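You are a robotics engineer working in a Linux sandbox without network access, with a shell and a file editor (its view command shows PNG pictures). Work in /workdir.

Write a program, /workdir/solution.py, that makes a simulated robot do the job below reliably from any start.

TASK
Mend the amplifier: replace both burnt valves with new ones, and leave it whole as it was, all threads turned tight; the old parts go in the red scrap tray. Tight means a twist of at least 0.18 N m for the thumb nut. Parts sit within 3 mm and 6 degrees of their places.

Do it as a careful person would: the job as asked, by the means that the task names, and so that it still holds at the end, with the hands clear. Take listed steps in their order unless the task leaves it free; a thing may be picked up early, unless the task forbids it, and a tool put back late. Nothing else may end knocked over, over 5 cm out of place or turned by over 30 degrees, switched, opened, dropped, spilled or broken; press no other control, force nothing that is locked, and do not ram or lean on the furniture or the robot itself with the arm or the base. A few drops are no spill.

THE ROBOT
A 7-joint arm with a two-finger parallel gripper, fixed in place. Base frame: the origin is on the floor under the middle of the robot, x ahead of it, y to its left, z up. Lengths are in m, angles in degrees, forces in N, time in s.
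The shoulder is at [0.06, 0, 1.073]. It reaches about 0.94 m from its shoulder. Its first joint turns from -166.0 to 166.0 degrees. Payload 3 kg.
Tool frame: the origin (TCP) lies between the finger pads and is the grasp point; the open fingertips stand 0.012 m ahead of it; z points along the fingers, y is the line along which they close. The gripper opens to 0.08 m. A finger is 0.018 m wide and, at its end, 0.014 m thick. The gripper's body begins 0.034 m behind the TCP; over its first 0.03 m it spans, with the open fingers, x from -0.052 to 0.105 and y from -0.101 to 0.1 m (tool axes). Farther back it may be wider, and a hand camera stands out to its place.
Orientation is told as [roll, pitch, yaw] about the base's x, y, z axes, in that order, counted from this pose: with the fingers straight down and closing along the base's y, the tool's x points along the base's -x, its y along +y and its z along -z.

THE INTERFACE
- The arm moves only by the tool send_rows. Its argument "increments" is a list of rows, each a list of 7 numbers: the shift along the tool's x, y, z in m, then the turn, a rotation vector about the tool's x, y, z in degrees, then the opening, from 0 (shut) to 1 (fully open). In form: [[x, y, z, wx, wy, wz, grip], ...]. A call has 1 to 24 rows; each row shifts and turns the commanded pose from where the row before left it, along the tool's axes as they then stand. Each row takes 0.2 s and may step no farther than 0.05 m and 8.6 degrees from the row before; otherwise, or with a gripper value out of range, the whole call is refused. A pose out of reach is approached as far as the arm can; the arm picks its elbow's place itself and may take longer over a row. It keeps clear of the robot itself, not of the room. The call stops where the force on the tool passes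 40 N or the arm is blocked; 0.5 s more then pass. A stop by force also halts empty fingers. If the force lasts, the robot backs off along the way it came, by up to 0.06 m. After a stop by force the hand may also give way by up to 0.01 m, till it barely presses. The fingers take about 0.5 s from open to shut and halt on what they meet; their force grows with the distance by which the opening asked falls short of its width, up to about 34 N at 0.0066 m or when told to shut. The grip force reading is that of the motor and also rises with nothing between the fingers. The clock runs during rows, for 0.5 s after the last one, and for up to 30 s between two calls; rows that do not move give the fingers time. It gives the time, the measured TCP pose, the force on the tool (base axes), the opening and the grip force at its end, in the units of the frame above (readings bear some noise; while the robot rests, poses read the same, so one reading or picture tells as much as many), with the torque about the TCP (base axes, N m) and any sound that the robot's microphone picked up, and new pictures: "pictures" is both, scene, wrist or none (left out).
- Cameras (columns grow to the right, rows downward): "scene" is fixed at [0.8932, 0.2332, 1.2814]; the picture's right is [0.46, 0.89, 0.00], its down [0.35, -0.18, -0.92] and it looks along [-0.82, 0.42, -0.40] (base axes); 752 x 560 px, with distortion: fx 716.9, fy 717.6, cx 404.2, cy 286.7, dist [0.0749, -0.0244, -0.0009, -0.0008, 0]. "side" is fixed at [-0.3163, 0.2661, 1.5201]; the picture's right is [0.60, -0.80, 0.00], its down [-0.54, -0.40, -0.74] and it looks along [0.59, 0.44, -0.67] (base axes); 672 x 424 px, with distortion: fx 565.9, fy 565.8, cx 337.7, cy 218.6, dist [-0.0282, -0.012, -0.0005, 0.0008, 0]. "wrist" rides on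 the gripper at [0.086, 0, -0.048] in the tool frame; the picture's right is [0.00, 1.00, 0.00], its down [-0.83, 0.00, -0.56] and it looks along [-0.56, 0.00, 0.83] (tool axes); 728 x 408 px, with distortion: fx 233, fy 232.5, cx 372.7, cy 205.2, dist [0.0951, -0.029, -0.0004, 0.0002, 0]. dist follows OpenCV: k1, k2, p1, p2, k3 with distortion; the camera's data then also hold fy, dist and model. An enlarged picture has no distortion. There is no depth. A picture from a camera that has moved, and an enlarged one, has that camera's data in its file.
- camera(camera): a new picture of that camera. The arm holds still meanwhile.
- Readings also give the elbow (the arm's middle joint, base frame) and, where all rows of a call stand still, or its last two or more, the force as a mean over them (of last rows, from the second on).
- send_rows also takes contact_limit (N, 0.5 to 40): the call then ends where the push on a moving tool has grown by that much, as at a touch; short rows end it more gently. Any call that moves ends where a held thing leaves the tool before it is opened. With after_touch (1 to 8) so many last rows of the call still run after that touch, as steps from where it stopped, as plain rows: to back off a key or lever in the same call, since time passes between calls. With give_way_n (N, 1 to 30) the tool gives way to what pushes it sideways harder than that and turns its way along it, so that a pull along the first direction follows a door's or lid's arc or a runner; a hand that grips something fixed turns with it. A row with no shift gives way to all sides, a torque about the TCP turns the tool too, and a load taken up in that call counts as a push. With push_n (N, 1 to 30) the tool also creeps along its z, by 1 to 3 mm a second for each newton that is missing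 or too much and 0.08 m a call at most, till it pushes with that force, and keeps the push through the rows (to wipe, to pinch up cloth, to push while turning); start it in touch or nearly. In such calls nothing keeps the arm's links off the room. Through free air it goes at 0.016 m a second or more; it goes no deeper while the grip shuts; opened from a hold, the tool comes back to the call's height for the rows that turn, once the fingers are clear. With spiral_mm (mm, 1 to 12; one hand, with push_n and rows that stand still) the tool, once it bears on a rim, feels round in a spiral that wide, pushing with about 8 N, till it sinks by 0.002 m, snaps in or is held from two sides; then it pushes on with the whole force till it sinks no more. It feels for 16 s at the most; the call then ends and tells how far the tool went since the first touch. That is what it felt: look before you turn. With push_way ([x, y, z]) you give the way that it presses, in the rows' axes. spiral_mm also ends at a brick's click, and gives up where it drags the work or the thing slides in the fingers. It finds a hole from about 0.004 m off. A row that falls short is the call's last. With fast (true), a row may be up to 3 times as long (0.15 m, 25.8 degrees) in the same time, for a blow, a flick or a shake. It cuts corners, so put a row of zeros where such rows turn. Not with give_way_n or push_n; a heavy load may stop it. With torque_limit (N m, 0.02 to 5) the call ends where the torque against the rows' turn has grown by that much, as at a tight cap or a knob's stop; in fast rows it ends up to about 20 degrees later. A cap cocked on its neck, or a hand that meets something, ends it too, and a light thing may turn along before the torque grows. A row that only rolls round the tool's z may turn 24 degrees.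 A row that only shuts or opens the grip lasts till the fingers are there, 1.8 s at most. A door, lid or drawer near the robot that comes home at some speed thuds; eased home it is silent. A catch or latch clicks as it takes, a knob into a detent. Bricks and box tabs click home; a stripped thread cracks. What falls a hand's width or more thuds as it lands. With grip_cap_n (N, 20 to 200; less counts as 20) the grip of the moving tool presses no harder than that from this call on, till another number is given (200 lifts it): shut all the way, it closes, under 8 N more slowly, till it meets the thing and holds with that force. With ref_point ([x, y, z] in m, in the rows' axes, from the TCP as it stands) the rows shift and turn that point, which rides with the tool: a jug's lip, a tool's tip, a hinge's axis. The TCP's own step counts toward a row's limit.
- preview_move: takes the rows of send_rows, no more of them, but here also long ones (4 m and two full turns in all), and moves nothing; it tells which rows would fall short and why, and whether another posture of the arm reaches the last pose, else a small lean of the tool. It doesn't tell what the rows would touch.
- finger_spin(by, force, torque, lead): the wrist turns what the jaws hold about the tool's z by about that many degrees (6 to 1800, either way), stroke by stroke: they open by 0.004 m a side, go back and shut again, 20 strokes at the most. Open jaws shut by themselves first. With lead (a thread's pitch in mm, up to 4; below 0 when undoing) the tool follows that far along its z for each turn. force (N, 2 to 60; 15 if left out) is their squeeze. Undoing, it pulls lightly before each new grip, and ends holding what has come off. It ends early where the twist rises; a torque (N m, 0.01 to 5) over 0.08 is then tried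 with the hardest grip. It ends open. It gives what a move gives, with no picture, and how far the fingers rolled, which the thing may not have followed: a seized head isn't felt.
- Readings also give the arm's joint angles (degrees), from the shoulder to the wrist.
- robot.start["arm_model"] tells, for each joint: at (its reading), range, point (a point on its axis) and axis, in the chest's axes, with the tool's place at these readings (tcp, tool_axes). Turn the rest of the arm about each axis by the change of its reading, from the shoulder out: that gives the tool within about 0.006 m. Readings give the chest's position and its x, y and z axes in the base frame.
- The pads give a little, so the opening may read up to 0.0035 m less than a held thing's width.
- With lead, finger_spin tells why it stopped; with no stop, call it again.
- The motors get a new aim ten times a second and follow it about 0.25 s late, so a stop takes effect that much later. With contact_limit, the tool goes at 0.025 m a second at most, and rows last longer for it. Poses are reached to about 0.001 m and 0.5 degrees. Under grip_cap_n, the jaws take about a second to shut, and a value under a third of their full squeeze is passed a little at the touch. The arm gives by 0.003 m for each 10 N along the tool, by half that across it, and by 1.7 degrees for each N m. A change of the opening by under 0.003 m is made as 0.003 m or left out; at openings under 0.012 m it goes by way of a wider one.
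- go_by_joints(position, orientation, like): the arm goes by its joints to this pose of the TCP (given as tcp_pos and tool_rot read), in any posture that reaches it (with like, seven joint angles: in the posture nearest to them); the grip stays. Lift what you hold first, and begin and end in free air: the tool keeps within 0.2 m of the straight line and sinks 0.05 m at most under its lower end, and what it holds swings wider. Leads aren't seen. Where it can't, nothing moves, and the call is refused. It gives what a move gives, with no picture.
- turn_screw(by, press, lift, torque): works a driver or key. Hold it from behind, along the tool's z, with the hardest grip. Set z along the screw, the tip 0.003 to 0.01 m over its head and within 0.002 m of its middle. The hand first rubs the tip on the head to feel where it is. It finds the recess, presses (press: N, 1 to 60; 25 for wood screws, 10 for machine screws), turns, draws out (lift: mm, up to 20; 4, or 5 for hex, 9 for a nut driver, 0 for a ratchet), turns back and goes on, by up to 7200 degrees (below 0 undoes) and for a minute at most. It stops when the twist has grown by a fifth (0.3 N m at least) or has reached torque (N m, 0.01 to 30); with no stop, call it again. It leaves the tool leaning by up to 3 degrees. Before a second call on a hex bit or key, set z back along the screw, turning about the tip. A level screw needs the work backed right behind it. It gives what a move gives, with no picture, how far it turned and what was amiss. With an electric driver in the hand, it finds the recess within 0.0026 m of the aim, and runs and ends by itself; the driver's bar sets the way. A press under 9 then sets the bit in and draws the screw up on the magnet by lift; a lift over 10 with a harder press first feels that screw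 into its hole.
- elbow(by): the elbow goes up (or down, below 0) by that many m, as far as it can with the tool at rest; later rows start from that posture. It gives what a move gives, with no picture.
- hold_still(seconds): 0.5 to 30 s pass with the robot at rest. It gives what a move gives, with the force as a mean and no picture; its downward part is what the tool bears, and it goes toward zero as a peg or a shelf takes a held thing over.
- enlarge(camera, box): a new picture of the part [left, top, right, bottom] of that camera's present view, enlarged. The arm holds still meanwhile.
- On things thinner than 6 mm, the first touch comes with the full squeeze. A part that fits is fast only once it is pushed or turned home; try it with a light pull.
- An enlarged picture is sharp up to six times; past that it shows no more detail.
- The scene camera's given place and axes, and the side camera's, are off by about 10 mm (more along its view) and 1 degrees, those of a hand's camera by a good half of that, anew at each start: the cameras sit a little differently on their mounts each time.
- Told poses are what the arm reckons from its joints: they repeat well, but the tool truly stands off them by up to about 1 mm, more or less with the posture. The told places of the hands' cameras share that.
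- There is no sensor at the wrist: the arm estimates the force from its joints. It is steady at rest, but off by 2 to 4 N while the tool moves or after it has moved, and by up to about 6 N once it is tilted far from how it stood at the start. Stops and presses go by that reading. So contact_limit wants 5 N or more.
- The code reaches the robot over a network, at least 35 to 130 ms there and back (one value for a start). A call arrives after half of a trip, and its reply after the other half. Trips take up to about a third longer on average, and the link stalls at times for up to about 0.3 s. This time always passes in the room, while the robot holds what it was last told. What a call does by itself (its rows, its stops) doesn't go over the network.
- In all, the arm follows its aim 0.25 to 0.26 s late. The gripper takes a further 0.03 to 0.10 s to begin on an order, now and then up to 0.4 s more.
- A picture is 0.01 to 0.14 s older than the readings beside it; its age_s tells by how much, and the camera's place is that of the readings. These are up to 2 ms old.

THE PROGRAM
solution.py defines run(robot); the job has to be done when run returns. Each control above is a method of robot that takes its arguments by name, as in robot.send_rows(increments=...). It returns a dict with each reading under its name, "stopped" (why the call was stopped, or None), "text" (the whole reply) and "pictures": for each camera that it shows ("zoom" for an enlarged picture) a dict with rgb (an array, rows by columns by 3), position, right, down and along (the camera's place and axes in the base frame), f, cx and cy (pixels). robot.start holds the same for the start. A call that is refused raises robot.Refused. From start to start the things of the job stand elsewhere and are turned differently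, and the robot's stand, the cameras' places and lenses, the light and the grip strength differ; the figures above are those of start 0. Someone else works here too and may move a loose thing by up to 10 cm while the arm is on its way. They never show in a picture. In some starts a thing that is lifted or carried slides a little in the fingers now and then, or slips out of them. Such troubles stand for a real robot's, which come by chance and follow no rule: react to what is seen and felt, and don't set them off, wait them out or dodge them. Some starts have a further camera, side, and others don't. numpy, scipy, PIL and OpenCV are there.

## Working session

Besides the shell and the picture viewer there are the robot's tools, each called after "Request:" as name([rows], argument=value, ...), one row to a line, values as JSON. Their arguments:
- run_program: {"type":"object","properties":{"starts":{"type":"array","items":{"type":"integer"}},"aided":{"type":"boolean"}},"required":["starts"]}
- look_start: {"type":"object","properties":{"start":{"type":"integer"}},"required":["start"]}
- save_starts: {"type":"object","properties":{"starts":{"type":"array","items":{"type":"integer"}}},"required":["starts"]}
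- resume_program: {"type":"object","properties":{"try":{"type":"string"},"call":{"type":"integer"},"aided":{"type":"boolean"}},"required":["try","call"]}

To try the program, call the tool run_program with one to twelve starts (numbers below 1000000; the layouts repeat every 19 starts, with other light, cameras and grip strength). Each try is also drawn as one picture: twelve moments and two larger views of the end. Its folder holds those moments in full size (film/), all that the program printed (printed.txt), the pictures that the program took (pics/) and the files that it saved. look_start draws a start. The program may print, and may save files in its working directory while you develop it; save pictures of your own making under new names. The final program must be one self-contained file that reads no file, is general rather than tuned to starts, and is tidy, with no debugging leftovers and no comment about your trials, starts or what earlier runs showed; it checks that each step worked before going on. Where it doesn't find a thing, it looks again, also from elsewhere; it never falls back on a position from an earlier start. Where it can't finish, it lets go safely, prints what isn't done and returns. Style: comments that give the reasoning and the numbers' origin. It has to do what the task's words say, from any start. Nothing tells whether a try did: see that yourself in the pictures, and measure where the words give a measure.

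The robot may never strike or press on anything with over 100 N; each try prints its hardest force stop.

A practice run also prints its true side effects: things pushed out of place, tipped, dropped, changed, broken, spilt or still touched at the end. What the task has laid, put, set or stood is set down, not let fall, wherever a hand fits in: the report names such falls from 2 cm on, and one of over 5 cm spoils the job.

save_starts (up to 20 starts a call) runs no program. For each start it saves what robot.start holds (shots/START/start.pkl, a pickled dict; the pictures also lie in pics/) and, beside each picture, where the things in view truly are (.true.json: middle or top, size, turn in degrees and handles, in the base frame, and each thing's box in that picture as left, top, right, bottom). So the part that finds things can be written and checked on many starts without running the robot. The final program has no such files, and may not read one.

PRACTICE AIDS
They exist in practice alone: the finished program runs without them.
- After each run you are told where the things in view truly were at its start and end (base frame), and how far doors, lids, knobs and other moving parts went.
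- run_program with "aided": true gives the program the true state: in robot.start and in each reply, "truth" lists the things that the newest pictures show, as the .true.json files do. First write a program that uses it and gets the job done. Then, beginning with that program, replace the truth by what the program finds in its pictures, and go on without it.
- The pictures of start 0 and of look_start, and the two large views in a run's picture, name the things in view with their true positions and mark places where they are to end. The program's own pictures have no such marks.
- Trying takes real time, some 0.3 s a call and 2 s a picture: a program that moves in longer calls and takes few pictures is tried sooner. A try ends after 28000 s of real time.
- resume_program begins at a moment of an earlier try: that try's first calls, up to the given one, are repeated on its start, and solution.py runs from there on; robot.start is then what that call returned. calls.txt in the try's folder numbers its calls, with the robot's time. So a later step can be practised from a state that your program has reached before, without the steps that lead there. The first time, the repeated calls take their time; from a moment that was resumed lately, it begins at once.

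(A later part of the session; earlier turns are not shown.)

```bash
cd /workdir/dev; W=200 ./lg 034 | grep -v '^@[0-9]* lower' | cut -c1-200 | head -150
```

```text
@14 calibrate [0.5622,0.4767,0.7392] -45.1767 0.9027 [-0.0002,-0.0033,0.0055,0.3312,0.4782,0.1745]
#17 send_r 20r contact=6.0 t32 [0.5623,0.4773,0.9047] [0,0,43] F [-2,0,-2] Tz 0.19 o 0.0 30 q [52,36,-11,92,8,53,-4] stopped in row 14: TOUCH
#19 send_r 13r contact=6.0 t35 [0.5623,0.4761,0.9044] [0,0,43] F [0,0,0] Tz -0.1 o 0.0 29 q [52,36,-10,92,8,52,-4] stopped in row 6: TOUCH
@20 calibrate [0.5622,0.4767,0.7394] -45.1612 0.9154 [-0.0002,-0.0033,0.0053,0.3106,0.495,0.1626]
@22 spot card 1.0 [303.0,143.0,8.0]
@22 examine card 0.8816 [305.1831,145.7588,8.0836] -0.7184
@24 spot tray 0.6944 [302.2667,-117.4654,8.0]
@24 examine tray 1.0 [303.9208,-118.3229,7.5114] 4.8744
@24 spot holder 1.4532 [256.0,70.0,8.0]
@28 examine holder 0.9062 [254.3868,68.5711,8.0329] 166.3175
@32 examine new 0 0.1708 [288.0801,65.8747,53.0231] 166.3175
@32 examine new 0 0.1942 [216.2834,76.6517,53.0426] 166.3175
@34 spot new 0 0.8565 [360.9687,102.8411,16.0]
@42 examine new 0 0.5293 [360.3052,89.6926,15.5855] 94.5221
@42 spot new 1 0.6429 [323.0,10.0,16.0]
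@49 examine new 1 0.6848 [322.4784,9.7189,15.4684] 1.3927
@49 PLAN nut 0.1073 [0.0,0.0,14.8] [0.0,0.0,-1.0] 26.0 goal [0.0,0.0,146.0]
@51 confirm nut 0.9062 [0.6506,-0.6566,-0.1518] 0.0
#54 finger force=20 by=-1800 torque=1.0 lead=-0.8 t176 [0.562,0.4766,0.8952] [0,0,-105] F [0,1,-2] Tz 0.01 o 0.0394 0 q [11,45,41,91,-33,57,-192]  fingers rolled: -840.0 strokes: 6
@54 spin 3.0065
#57 finger force=20 by=-1800 torque=1.0 lead=-0.8 t252 [0.562,0.4772,0.8981] [1,1,-105] F [0,2,-2] Tz -0.11 o 0.0403 0 q [8,46,45,92,-38,58,-190]  fingers rolled: -900.0 strokes: 6
@57 spin 5.9086
#60 finger force=20 by=-1800 torque=1.0 lead=-0.8 t299 [0.5617,0.4763,0.9023] [0,1,-105] F [0,2,-3] Tz -0.12 o 0.0238 16 q [6,46,47,91,-38,58,-190] it has come off its thread and is still held fingers
@60 spin 10.1074
#67 send_r 24r contact=6.0 t315 [0.4492,0.4266,0.7538] [0,0,45] F [2,0,1] Tz -0.04 o 0.0236 42 q [35,38,11,118,-16,26,14] stopped in row 22: TOUCH
@73 examine nut 1.0 [-44.5478,-115.6612,7.9427] 45.1612
@73 PLAN bar 2.5027 [0.0,0.0,13.8] [0.0,0.0,-1.0] 32.0 goal [29.3238,-145.2196,8.0]
@75 confirm bar 0.9968 [0.0494,-0.1271,-0.3267] -0.0887
#82 send_r 24r contact=6.0 t346 [0.4805,0.3544,0.7527] [0,0,45] F [1,0,-1] Tz -0.04 o 0.0308 43 q [29,35,10,124,-14,22,5] stopped in row 23: TOUCH
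@88 examine bar 0.9078 [28.7399,-144.941,7.9225] -89.6886
@88 PLAN old 0 3.8696 [0.0,0.0,44.0] [0.5,0.0,-0.866] 28.6 goal [344.0642,-118.2967,32.1691]
@90 confirm old 0 0.5036 [1.0933,0.1528,0.0162] 0.0
#93 send_r 4r t367 [0.5357,0.5035,0.8867] [0,-30,0] F [2,0,-4] Tz 0.01 o 0.0274 43 q [54,32,-6,106,-44,28,87]  heard: pop
@97 confirm tray 1.0 [0.3536,0.4236,-0.1042] -0.1081
#98 send_r 24r contact=6.0 t380 [0.729,0.1597,0.7781] [0,30,50] F [0,3,0] Tz 0.21 o 0.0274 43 q [16,67,2,54,-17,86,-27] stopped in row 23: TOUCH
@102 examine tray 1.0 [303.5552,-118.4531,7.2174] 4.8132
@102 scrap 1.0638 [0.82,0.27]
@102 PLAN old 1 4.0577 [0.0,0.0,44.0] [0.5,0.0,-0.866] 28.6 goal [263.9784,-125.1818,31.8675]
@104 confirm old 1 0.5289 [-0.1741,-0.038,-0.0348] 0.0
#107 send_r 4r t396 [0.5889,0.4499,0.8878] [0,-30,90] F [2,-2,-3] Tz 0.15 o 0.0274 43 q [4,39,37,108,8,23,-66]  heard: pop
@110 confirm tray 0.8707 [0.558,-0.3467,0.1486] 0.0132
#111 send_r 24r contact=6.0 t405 [0.6675,0.2107,0.7787] [0,30,50] F [0,0,2] Tz -0.06 o 0.0274 43 q [21,56,3,74,-16,78,-20] stopped in row 22: TOUCH
@115 examine tray 1.0 [303.6533,-118.2362,7.2085] 4.806
@115 scrap 2.3176 [0.82,0.71]
@115 PLAN new 1 5.7746 [-2.0,0.0,40.0] [1.0,0.0,-0.0] 28.6 goal [105.5196,-115.6972,15.6762]
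@117 confirm new 1 0.6744 [-0.2054,-0.5172,-0.0434] 0.126
#123 send_r 24r contact=6.0 t444 [0.5434,0.317,0.7562] [0,-2,14] F [0,0,-1] Tz -0.23 o 0.027 43 q [31,36,2,120,-6,22,23] stopped in row 22: TOUCH
@132 examine new 1 0.7238 [105.9729,-116.4493,15.2646] -120.5002
@132 PLAN new 1 5.3815 [-1.8794,0.0,40.684] [0.9397,0.0,-0.342] 28.6 goal [287.4281,60.5318,53.0289]
@135 confirm new 1 0.7076 [-0.0059,0.5277,-0.029] 0.0643
#142 send_r 23r contact=6.0 t491 [0.8075,0.313,0.8037] [0,70,-89] F [0,0,-4] Tz 0.39 o 0.0272 43 q [4,77,15,49,64,66,60] stopped in row 22: TOUCH
@149 examine holder 0.8319 [254.8269,68.9074,8.1058] 166.2683
@153 examine new 1 0.6777 [287.4847,59.3158,52.9571] 136.3175
@155 mark 0.8672 0.7291 76 120 [288.049,59.18,23.9444]
@155 PLAN new 1 2.7211 [0.0,0.0,44.0] [-0.1228,-0.1228,-0.9848] 28.6 goal [38.0,-0.0,89.0]
@157 confirm new 1 0.6958 [0.2663,0.9526,-0.0323] -0.0
@163 confirm amp 0.9668 [-0.3202,0.255,-0.0906] -0.1459
#164 send_r 23r contact=6.0 t530 [0.589,0.4499,0.8428] [0,-10,90] F [1,1,0] Tz 0.01 o 0.0274 43 q [27,40,13,98,-1,37,-52] stopped in row 22: TOUCH
#171 send_r 1r t536 [0.5889,0.4502,0.8415] [0,-10,90] F [-7,-4,21] Tz 0.03 o 0.0274 44 q [27,41,13,98,-1,36,-52]  heard: snap
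@171 pushed 0.014 [0.5889,0.4502,0.8415] [-6.6,-4.5,20.9] True
@174 PLAN new 0 16.6783 [-4.6985,0.0,8.2899] [0.9397,0.0,0.342] 32.0 goal [104.4804,-159.3028,15.6762]
@176 confirm new 0 0.8733 [0.406,0.3983,-0.1628] -0.0752
#182 send_r 24r contact=6.0 t564 [0.5026,0.2843,0.7602] [0,-18,15] F [1,0,-2] Tz 0.13 o 0.0306 43 q [47,33,-12,139,0,-8,22] stopped in row 23: TOUCH
@190 examine new 0 0.7951 [103.1557,-160.4256,15.4738] 61.9784
@190 PLAN new 0 7.5734 [-4.3301,0.0,51.5] [0.866,0.0,-0.5] 28.6 goal [287.8616,60.8416,53.102]
@192 confirm new 0 0.7214 [-0.0595,-0.101,-0.0217] 0.1114
#198 send_r 23r contact=6.0 t600 [0.8087,0.3104,0.8157] [0,-60,91] F [0,0,-3] Tz 0.34 o 0.0274 43 q [-3,74,30,56,40,54,-110] stopped in row 21: TOUCH
@204 examine holder 0.8159 [254.5594,68.5104,8.2961] 166.2327
@208 examine new 0 0.6394 [288.8507,60.5734,53.0897] 136.2683
@210 mark 0.8192 0.7055 77 120 [289.0693,61.2203,24.048]
@210 PLAN new 0 7.729 [0.0,0.0,57.0] [-0.0868,-0.1504,-0.9848] 28.6 goal [-38.0,0.0,89.0]
@212 confirm new 0 0.6883 [-0.1561,-0.0629,-0.0274] 0.0
@219 confirm amp 0.7522 [-0.0676,-0.0426,-0.035] -0.0691
#220 send_r 22r contact=6.0 t635 [0.5362,0.5045,0.8713] [0,-10,105] F [1,-1,-2] Tz -0.18 o 0.0281 43 q [40,37,6,98,7,41,-65] stopped in row 16: TOUCH
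#222 send_r 13r contact=6.0 t639 [0.5352,0.5043,0.8585] [0,-10,105] F [0,0,0] Tz -0.03 o 0.0281 42 q [39,38,7,98,7,40,-66] stopped in row 11: TOUCH
#229 send_r 1r t644 [0.5352,0.5049,0.8575] [0,-10,105] F [-5,-4,21] Tz 0.02 o 0.0281 43 q [40,38,7,97,7,40,-65]  heard: snap
@229 pushed 0.014 [0.5352,0.5049,0.8575] [-4.6,-3.7,20.8] True
@232 PLAN bar 0.8703 [0.0,0.0,13.8] [0.0,0.0,-1.0] 32.0 goal [0.0,0.0,138.0]
@234 confirm bar 0.1077 [1.5876,1.6014,0.0156] 0.1545
@234 MISHAP bar: it does not seem to be where it was
@239 examine bar 0.1095 [26.5769,-158.1345,7.9466] -89.9493
@241 spot bar 0.9939 [112.7399,-130.941,8.0]
@245 examine bar 0.9168 [113.064,-131.0658,7.7969] 91.8312
@245 PLAN bar 1.4847 [0.0,0.0,13.8] [0.0,0.0,-1.0] 32.0 goal [0.0,0.0,138.0]
@247 confirm bar 0.9817 [-0.0142,0.4956,-0.094] -0.0917
@253 confirm amp 0.5113 [0.0882,0.1655,-0.0071] -0.1547
#254 send_r 23r contact=6.0 t684 [0.5621,0.4774,0.8824] [0,0,-45] F [0,1,-1] Tz 0.01 o 0.0308 43 q [58,39,-17,92,14,51,81] stopped in row 23: TOUCH
@260 amp again 0.927 [-0.3753,0.5094,0.2262] [0.0021,0.0012,-0.0359]
@264 examine bar 0.9646 [-0.7001,0.4591,137.566] -0.4702
@264 PLAN nut 0.2512 [0.0,0.0,14.8] [0.0,0.0,-1.0] 26.0 goal [0.0,0.0,146.0]
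@266 confirm nut 1.0 [0.4659,0.3343,-0.1205] 0.0
@272 confirm bar 0.9841 [-0.1454,-0.3697,-0.2587] 0.0637
#273 send_r 20r contact=6.0 t716 [0.5617,0.4772,0.8964] [0,0,135] F [0,1,-2] Tz 0.13 o 0.0235 43 q [36,37,10,92,-7,52,-87] stopped in row 20: TOUCH
#274 finger force=20 by=1800 torque=0.3 lead=0.8 t779 [0.5621,0.477,0.8955] [-1,-1,-75] F [0,0,-3] Tz -0.09 o 0.0377 0 q [53,37,-11,92,8,53,114]  fingers rolled: 1110.0 strokes: 7
@274 spin 3.3079
#275 finger force=20 by=1800 torque=0.3 lead=0.8 t840 [0.5624,0.4762,0.8936] [-1,0,-76] F [0,1,-2] Tz 0.14 o 0.0377 0 q [50,37,-8,92,6,52,116]  fingers rolled: 900.0 strokes: 6
@275 spin 1.4075
#276 finger force=20 by=1800 torque=0.3 lead=0.8 t866 [0.5625,0.4765,0.8933] [0,1,-28] F [0,0,-2] Tz -0.01 o 0.0372 0 q [42,37,1,92,0,52,71] the twist at the wrist rose to the torque asked for fingers
@276 spin 1.1081
@284 twists -0.0067 [0.0,0.3,0.27,0.45,0.53]
#289 send_r 13r contact=6.0 t882 [0.5617,0.4763,0.9045] [0,0,43] F [-1,1,0] Tz 0.16 o 0.0 32 q [33,36,13,92,-9,52,6] stopped in row 10: TOUCH
#291 send_r 10r contact=6.0 t885 [0.5619,0.4771,0.9044] [0,0,43] F [0,2,0] Tz -0.07 o 0.0 32 q [33,36,13,92,-9,52,6] stopped in row 7: TOUCH
@292 top 0.0063
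@294 examine tray 1.0 [304.1728,-118.3725,7.2164] 4.7808
@294 scrap 2.2995 [0.84,0.75]
@294 DONE
```

View /workdir/runs/034_start96/film.png

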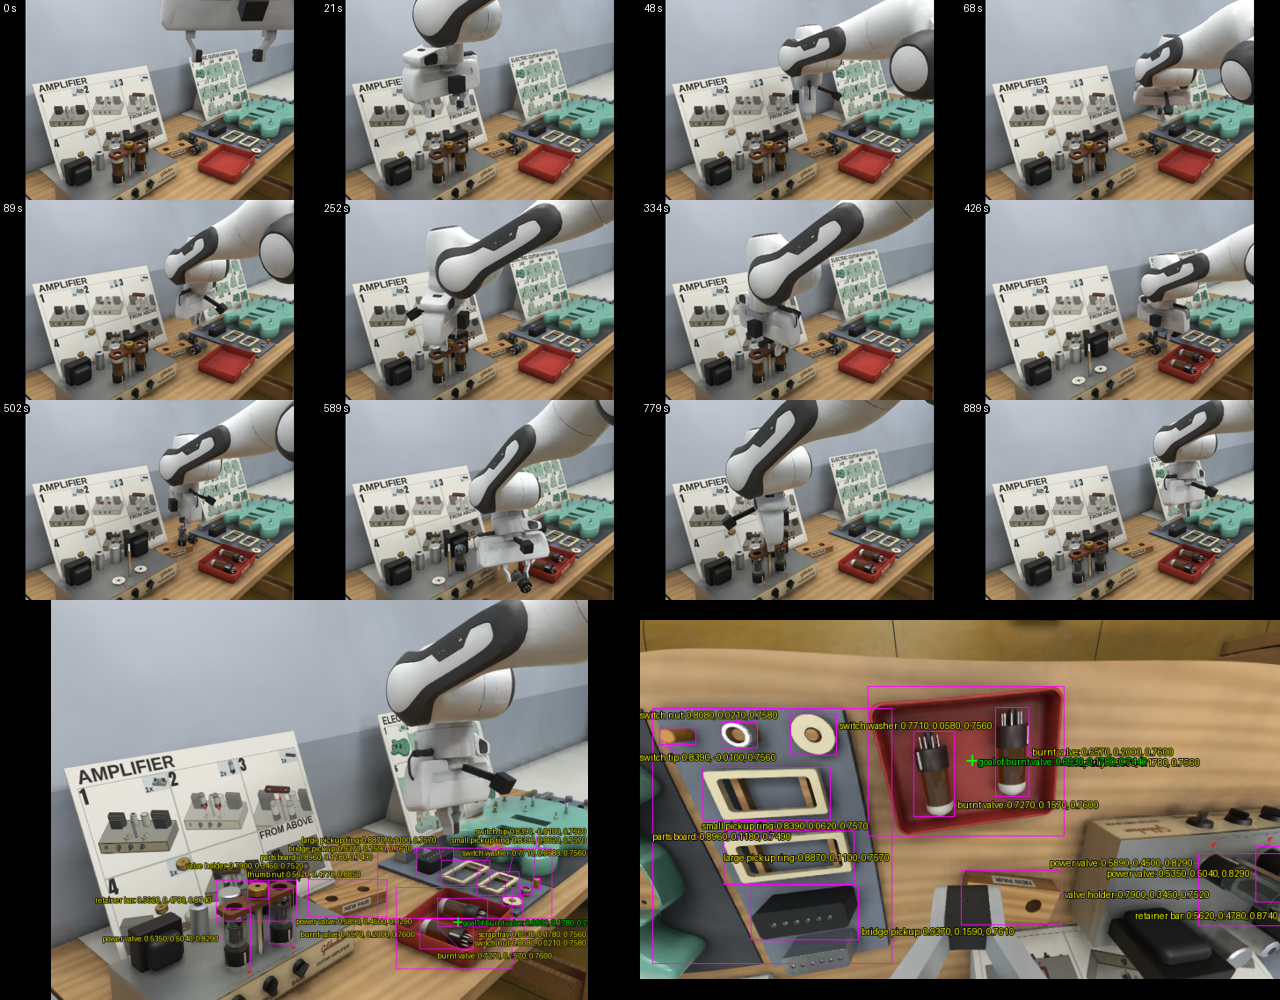

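```bash
cd /workdir/dev; cat p70_find.py
```

```text
# ---------------------------------------------------------------------------------------------
# Finding the things on the bench, and finding them again.
# ---------------------------------------------------------------------------------------------

NEW, OLD = ("new 0", "new 1"), ("old 0", "old 1")
# The least pattern score and outline share that are taken for the thing itself.
CONVINCING = dict(amp=(0.3, 0.45), bar=(0.4, 0.45), nut=(0.3, 0.62), tray=(0.45, 0.5), holder=(0.8, 0.45),
                  card=(0.5, 0.6), new=(0.4, 0.45), old=(0.3, 0.4))
RADIUS = dict(amp=0.13, tray=0.125, holder=0.085, bar=0.07, nut=0.03, new=0.06, old=0.06)   # that a picture needs
THREAD = 0.006          # the nut rests on the thread's start this much above its seat


def is_valve(name):
    return kind(name) in ("new", "old")


def standing(pose):
    return pose[1][2, 2] > 0.7


def middle(name, pose):
    return place(pose, [0, 0, 0.029 if is_valve(name) else DECK if name == "amp" else 0.008])


def footing(name, pose):
    """The point under a thing's middle on the level that it rests on."""
    return np.append(middle(name, pose)[:2], place(pose, SKINS[kind(name)])[:, 2].min())


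def same_seat(a, b):
    """Whether two upright poses are on one pin or in one hole."""
    return standing(a) and np.linalg.norm((a[0] - b[0])[:2]) < 0.006 and abs(a[0][2] - b[0][2]) < 0.012


class Finder(Planner):
    misses = ()             # where the jaws have shut on nothing; twice outweighs what a picture shows

    def amp(self, x=0.0, y=0.0, z=0.0):
        return place(self.scene.poses["amp"], [x, y, z])

    def front(self):
        """The azimuth that the amplifier's front panel faces."""
        return heading(-self.scene.poses["amp"][1][:, 1])

    def on_bench(self, x, y):
        return place(self.scene.frame, [x, y, 0.0])

    def on_deck(self, point):
        x, y, z = local(self.scene.poses["amp"], point)
        return abs(x) < DECK_HALF and DECK_FRONT < y < DECK_BACK and z > DECK - 0.005

    def in_tray(self, point):
        return "tray" in self.scene.poses and np.all(np.abs(local(self.scene.poses["tray"], point)[:2]) < TRAY_HALF)

    def sockets(self):
        """A valve's poses in the sockets: its mark faces the red arrow in front."""
        return [(self.amp(x, 0, SOCKET_TOP), rot_z(self.front())) for x in SOCKET_X]

    def holes(self):
        return [lifted(self.scene.poses["holder"], HOLDER_HEIGHT, x) for x in HOLE_X]

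    def vacant(self, seats, but=None):
        valves = [pose for name, pose in self.scene.poses.items() if is_valve(name) and name != but]
        return [seat for seat in seats if all(np.linalg.norm(pose[0] - seat[0]) > 0.015 for pose in valves)]

    def seats(self, name):
        """The places on the amplifier that hold a part."""
        if is_valve(name):
            return self.sockets()
        return [lifted(self.scene.poses["amp"], z) for part, z in (("bar", POST_TOP), ("nut", NUT_SEAT)) if part == name]

    def mounted(self, name):
        return name in self.scene.poses and any(same_seat(self.scene.poses[name], seat) for seat in self.seats(name))

    # The amplifier

    def find_amp(self):
        """Look down on the benches, first where the fixed cameras show the red tray."""
        pictures = self.robot.start["pictures"]
        trays = [spot_tray(View(pictures[camera])) for camera in pictures if camera != "wrist"]
        azimuths = [self.kin.azimuth(tray) + 15 for tray in trays if tray is not None]
        here = self.kin.azimuth(self.p)
        azimuths += sorted(range(-140, 141, 40), key=lambda azimuth: abs(azimuth - here))
        for azimuth in azimuths:
            # From 0.4 m over the bench, the wide hand camera takes in all of it.
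            self.travel(self.kin.shoulder * [1, 1, 0] + 0.45 * direction(azimuth) + (BENCH_GUESS + 0.41) * UP, down(azimuth))
            view = self.picture()
            tray = spot_tray(view)
            amp = None if tray is None else spot_amp(view, tray, self.kin.shoulder)
            if amp is not None and self.calibrate(amp):
                return view, tray
        raise GiveUp("the amplifier was not found")

    def set_amp(self, amp):
        amp = amp[0], rot_z(heading(amp[1][:, 0]))
        self.scene.bench, self.scene.frame = amp[0][2], amp
        self.scene.poses.update(amp=amp, bar=lifted(amp, POST_TOP), nut=lifted(amp, NUT_SEAT))
        self.scene.poses.update(zip(OLD, self.sockets()))
        self.scene.poses["card"] = self.amp(0.42, 0.14), amp[1]         # till it is measured: a wide one

    def calibrate(self, rough):
        """Measure the amplifier from six sides, which also tells how the hand camera sits on its mount."""
        self.set_amp(rough)
        views = []
        for side, elevation, distance, lean in ((0, 75, 0.36, -20), (0, 85, 0.2, 0), (-80, 60, 0.2, 0),
                                                (0, 45, 0.18, 25), (80, 60, 0.2, 0), (170, 80, 0.22, 0)):
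            yaw = self.front() + 180 + side
            views.append(self.look(self.amp(0, -0.005, 0.10), 0.075, distance, yaw + 180, elevation,
                                   yaw=yaw, lean=lean * np.cross(-UP, direction(yaw))))

        def adjust(amp, z_doubt):
            """Fit the outlines; nine tenths of them find their edge when the fit has settled."""
            for _ in range(3):
                pose, share = fit(views, whole_amp_outlines, amp, [0.02, 0.02, z_doubt, 0.03, 0.03, 5],
                                  [0.008, 0.005, 0.003, 0.002, 0.0015, 0.001], assembled_solids(amp), calibrate=True)
                say('calibrate', pose[0], heading(pose[1][:, 0]), share, self.mount)
                self.set_amp(pose)
                if share > 0.8:
                    break
                amp = self.scene.frame
            return share > 0.7

        if adjust(sight_on_nut(views, rough), 0.005):
            # The pictures hardly tell the amplifier's height from the camera's; a touch on the nut does.
            top = self.feel_top(self.amp(z=NUT_SEAT + NUT_HEIGHT), 0.018)
            if top is not None and adjust(lifted(self.scene.frame, top - self.amp(z=NUT_SEAT + NUT_HEIGHT)[2]), 0.0001):
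                return True
        self.mount[:], self.scene = 0, Scene()
        return False

    def move_amp(self, pose):
        """Take a new pose for the amplifier, and for all that rides on it."""
        change = chain((np.append(pose[0][:2], self.scene.bench), rot_z(heading(pose[1][:, 0]))), inverse(self.scene.poses["amp"]))
        for name in [name for name, old in self.scene.poses.items() if name == "amp" or self.on_deck(old[0])]:
            self.scene.poses[name] = chain(change, self.scene.poses[name])

    def find_amp_again(self):
        for side in (None, 0, 60, -60):
            if side is not None:
                score, pose = spot("amp", self.wide_view(self.amp(), side), self.ground(self.amp()), 0.12)[0]
                if score < CONVINCING["amp"][0]:
                    continue
                self.move_amp(pose)
            pose = self.scene.poses["amp"]
            pose, share = self.measure("amp", self.close_views("amp", pose), pose)
            say('amp again', share, 1000 * (pose[0] - self.amp()), rotvec(pose[1] @ self.scene.poses["amp"][1].T))
            if share > CONVINCING["amp"][1]:
                # A smaller change is within this measurement's error; the first one was finer.
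                moved = np.linalg.norm(place(pose, [0.05, 0, 0]) - self.amp(0.05)) > 0.0015
                return self.move_amp(pose) if moved else None
        raise GiveUp("the amplifier was not found again")

    # Loose things

    def measure(self, name, views, pose, rough=True):
        """A resting thing's pose and the share of its outlines that the views confirm.

        A rough pose may be 15 mm and 20 degrees off, any other 3 mm and 3 degrees.
        """
        outlines, solids = LOOKS[kind(name)][4], self.scene.solids(name, "bench", "clutter")
        if self.held:
            solids += SOLIDS[kind(self.held)](self.held_pose())
        if is_valve(name):
            return self.measure_valve(views, pose, solids, rough)
        if name == "nut" and rough:
            return self.measure_nut(views, pose, solids)
        pose = hunt(views, outlines, pose, [0.005, 0.005, 0, 0, 0, 4], solids) if rough else pose
        yaw_doubt = 0.01 if name == "nut" and abs(pose[1][2, 2]) > 0.9 else 5
        return fit(views, outlines, pose, [0.01, 0.01, 0.0004, 0.05, 0.05, yaw_doubt], [0.003, 0.0015, 0.001], solids)

    def measure_nut(self, views, pose, solids):
        """On the stud it may be at any height; after a fall it may lie on its head or side, or lean."""
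        if same_seat(pose, *self.seats("nut")):
            trials = [(pose, [0.001, 0.001, 0.004, 0, 0, 0])]
        else:
            level = footing("nut", pose)
            trials = [(resting("nut", level, R), [0.005, 0.005, 0, 0, 0, 0]) for R in (np.eye(3), rot_y(180))]
            trials += [(resting("nut", level, rot_z(yaw) @ rot_y(tilt)), [0.005, 0.005, 0, 0, 0, 20])
                       for yaw in range(0, 360, 60) for tilt in (NUT_LEAN, 90)]
        found = [fit(views, nut_outlines, hunt(views, nut_outlines, pose, spread, solids),
                     np.maximum(np.divide(spread, 3), [0.002, 0.002, 0.0003, 0.05, 0.05, 0.01]), [0.002, 0.0015, 0.001], solids)
                 for pose, spread in trials]
        return max(found, key=lambda pair: pair[1])

    def measure_valve(self, views, pose, solids, rough):
        if standing(pose):
            pose = hunt(views, upright_outlines, pose, [0.003, 0.003, 0, 0, 0, 0], solids) if rough else pose
            return fit(views, upright_outlines, pose, [0.002, 0.002, 0.0003, 0.1, 0.1, 0.01], [0.0015, 0.001], solids)
        if "holder" in self.scene.poses:        # its shaded side and its holes would pass for the black base
            views = [view.without([place(self.scene.poses["holder"], SKINS["holder"])], 0.0005) for view in views]
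        if not rough:
            return fit(views, valve_outlines, pose, [0.001, 0.001, 0.0002, 0.1, 0.1, 1], [0.002, 0.0015, 0.001], solids)
        level, found = footing("new", pose), []
        # On its base and its thinner glass a valve dips by 2 degrees; with its pins on the holder, by 11.
        for dip, doubt in ((2, 0.0), (11, 0.08)):
            pose = resting("new", level, rot_z(heading(pose[1][:, 2])) @ rot_y(90 + dip))
            pose = hunt(views, valve_outlines, pose, [0.006, 0.006, 0, 0, 0, 10], solids)
            pose, share = fit(views, valve_outlines, pose, [0.002, 0.002, 0.0004, 0.3, 0.3, 3], [0.002, 0.0015, 0.001], solids)
            found.append((pose, share - doubt))
        return max(found, key=lambda pair: pair[1])

    def close_views(self, name, pose):
        if is_valve(name) and not standing(pose):
            pins = heading(-pose[1][:, 2])
            sides = [(pins, 88), (pins - 50, 60), (pins + 50, 60)]
        else:
            sides = [(self.front(), 55 if is_valve(name) else 80), (self.front() + 45, 55)]
        radius = RADIUS[kind(name)]
        return [self.look(middle(name, pose), radius, 0.12 + radius, *side) for side in sides]

    def examine(self, name, pose, views=None):
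        """Look closely at a place. If the thing is there, the scene takes its measured pose."""
        self.scene.poses[name] = pose
        pose, share = self.measure(name, views or self.close_views(name, pose), pose)
        del self.scene.poses[name]
        say('examine', name, share, 1000 * local(self.scene.frame, middle(name, pose)), wrap(heading(pose[1][:, 2 if is_valve(name) and not standing(pose) else 0]) - self.front() - 90))
        refuted = sum(np.linalg.norm(middle(name, pose) - point) < 0.008 for point in self.misses) > 1
        if share > CONVINCING[kind(name)][1] and not refuted and not self.sunk(name, pose):
            self.scene.poses[name] = pose
        return name in self.scene.poses

    def sunk(self, name, pose):
        """Whether a loose thing would be inside the amplifier there; its black parts can pass for a valve."""
        if kind(name) not in SKINS or any(same_seat(pose, seat) for seat in self.seats(name)):
            return False
        return nearest(amp_solids(self.scene.poses["amp"])[2:], place(pose, SKINS[kind(name)])).min() < -0.005

    def confirm(self, name):
        """One picture from where the hand is: is the thing still in its place? A loose one's is trimmed."""
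        pose = self.scene.poses[name]
        now, share = self.measure(name, [self.picture(middle(name, pose), RADIUS[kind(name)])], pose, rough=False)
        say('confirm', name, share, 1000 * (middle(name, now) - middle(name, pose)), rotvec(now[1] @ pose[1].T)[2])
        if name == "amp" or self.mounted(name):
            return share > 0.25 and np.linalg.norm(now[0] - pose[0]) < 0.0025
        if share > 0.3:
            self.scene.poses[name] = now
        return share > 0.3

    def ground(self, point, height=0.0):
        return np.append(point[:2], self.scene.bench + height), self.scene.frame[1]

    def wide_view(self, centre, side=0.0):
        return self.look(self.ground(centre)[0], 0.19, 0.33, self.front() + side, 80)

    def pick_out(self, name, view, centre, half, heights=(0.0,)):
        """Find a thing in a wide view: the likeliest places are looked at closely till one is it."""
        self.scene.poses.pop(name, None)
        solids = self.scene.solids("bench", "clutter")
        spots = [(score, pose) for height in heights
                 for score, pose in spot(kind(name), view, self.ground(centre, height), half, solids, count=3)
                 if (self.on_deck(middle(name, pose)) if height else local(self.scene.frame, pose[0])[1] > self.scene.edge)]
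        for score, pose in sorted(spots, key=lambda pair: -pair[0])[:3]:
            pose = pose[0] + TRAY_FLOOR * UP * self.in_tray(middle(name, pose)), pose[1]
            say('spot', name, score, 1000 * local(self.scene.frame, middle(name, pose)))
            if score > CONVINCING[kind(name)][0] and self.examine(name, pose, [view] if name in ("tray", "card") else None):
                return True
        return False

    def find(self, name, near):
        """Search the seats and the bench round a place, then all over, then once more from another side."""
        self.scene.poses.pop(name, None)
        seats = self.vacant(self.sockets() + self.holes()) if is_valve(name) else self.seats(name)

        def on_a_seat(low, high):
            return any(self.examine(name, lifted(seat, THREAD * (name == "nut"))) for seat in seats
                       if low <= np.linalg.norm((seat[0] - near)[:2]) < high)

        def on_a_level(centre, side):
            heights = [0.0] if name in ("tray", "holder") else [0.0, DECK]
            return self.pick_out(name, self.wide_view(centre, side), centre, 0.15, heights)

        centres = self.on_bench(0.29, -0.01), self.on_bench(0.0, -0.12), self.on_bench(0.0, 0.08)
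        if not (on_a_seat(0.0, 0.03) or on_a_level(near, 0) or on_a_seat(0.03, np.inf)
                or any(on_a_level(centre, 0) for centre in centres)
                or any(on_a_level(centre, 120) for centre in (near, *centres))):
            raise GiveUp(f"{name} was not found")

    def find_again(self, name, last):
        """Look for a thing where it was last, and if it isn't there, round about."""
        if name == "tray" or kind(name) == "old" and self.in_tray(middle(name, last)):
            return self.check_tray([old for old in OLD if old == name or self.scrapped(old)])
        if name == "amp" or self.mounted(name):
            self.find_amp_again()
        if name not in ("amp", "card") and not (name in self.scene.poses and self.examine(name, self.scene.poses[name])):
            self.find(name, middle(name, last))

    def scrapped(self, name):
        return name in self.scene.poses and self.in_tray(middle(name, self.scene.poses[name]))

    def check_tray(self, names):
        """These old valves should lie in the tray; any that it lacks is searched for."""
        count, poses = self.count_scrap()
        tray = self.scene.poses["tray"]
        poses += [resting("old", place(tray, [0, 0, TRAY_FLOOR]), tray[1] @ LYING)] * 2     # if they lie askew
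        for k, name in enumerate(names):
            self.scene.poses[name] = poses[k]
            if count < k + 0.55:
                self.find(name, tray[0])

    def count_scrap(self):
        """Look into the tray. Returns how many valves' worth of its red is covered, and their poses."""
        for _ in range(3):
            last = self.scene.poses["tray"]
            view = self.look(last[0], RADIUS["tray"], 0.24, self.front(), 88)
            if self.examine("tray", last, [view]):
                floor = lifted(self.scene.poses["tray"], TRAY_FLOOR)
                x, y = np.subtract(TRAY_HALF, TRAY_WALL + 0.002)
                colours = Colours(*view.read_plane(plane(floor, (-x, x), (-y, y), BASE_RADIUS, 0.001)))
                count = np.sum(colours.seen & (colours.red < 0.5)) / 2100       # mm2 of a lying valve
                spots = spot("old", view, floor, TRAY_HALF, count=2)
                say('scrap', count, [round(float(score), 2) for score, _ in spots])
                return count, [pose for score, pose in spots if score > CONVINCING["old"][0] and self.in_tray(pose[0])]
            self.find("tray", last[0])
        raise GiveUp("the tray does not stay in its place")

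    def find_standing(self, names):
        """See whether new valves that are not yet found stand in the holder."""
        views = self.close_views("holder", self.scene.poses["holder"])
        for hole in self.vacant(self.holes()):
            missing = [name for name in names if name not in self.scene.poses]
            if missing:
                self.examine(missing[0], hole, views)
        return all(name in self.scene.poses for name in names)

    def survey(self):
        overview, tray = self.find_amp()
        wide_card, corner = self.scene.poses["card"], self.amp(0.29, 0.16)
        if not self.pick_out("card", self.wide_view(corner), corner, (0.2, 0.05)):
            self.scene.poses["card"] = wide_card
        right = self.wide_view(self.amp(0.29, -0.01))
        for name, centre, half in (("tray", tray, 0.06), ("holder", self.amp(0.29, 0.03), 0.12)):
            if not self.pick_out(name, right, centre, half):
                self.find(name, centre)
        self.find_standing(NEW)
        front = self.wide_view(self.amp(0.0, -0.12))
        for name in NEW:
            if not (name in self.scene.poses or self.pick_out(name, right, self.amp(0.29, 0.03), 0.13)
                    or self.pick_out(name, front, self.amp(0, -0.12), (0.2, 0.08))):
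                self.find(name, self.amp(0.36, 0.08))
        self.scene.edge, clutter = map_bench([overview, right, front], self.scene.frame, self.scene.solids("bench"))
        self.scene.clutter = [clutter]

    def locate_mark(self, name):
        """Go round a standing valve till its mark shows; its pose is then turned to face that way."""
        pose = self.scene.poses[name]
        unseen, tried = np.ones(360, bool), []
        for _ in range(5):
            # Next comes the side with the most that is still unseen, and that was not tried yet.
            gain = ndimage.uniform_filter1d(unseen.astype(float), 110, mode="wrap")
            azimuths = np.arange(360) + heading(pose[1][:, 0])
            gain -= 0.001 * np.abs(wrap(azimuths - self.front())) + sum(np.abs(wrap(azimuths - a)) < 25 for a in tried)
            tried.append(azimuths[np.argmax(gain)])
            view = self.look(place(pose, [0, 0, 0.014]), 0.035, 0.15, tried[-1], 48)
            now, share = self.measure(name, [view], pose)
            clear = find_mark(view, now, self.scene.solids(name, "bench", "clutter"))
            say('mark', share, np.nanmax(np.append(clear, -9)), np.argmax(np.nan_to_num(clear)), int(np.isfinite(clear).sum()), 1000 * local(self.scene.frame, now[0]))
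            if share < 0.35:
                raise Mishap(name, "it does not stand where it did")
            unseen &= np.isnan(clear)
            if np.any(clear > 0.2):
                self.scene.poses[name] = now[0], now[1] @ rot_z(np.nanargmax(clear))
                return True
        return False
```

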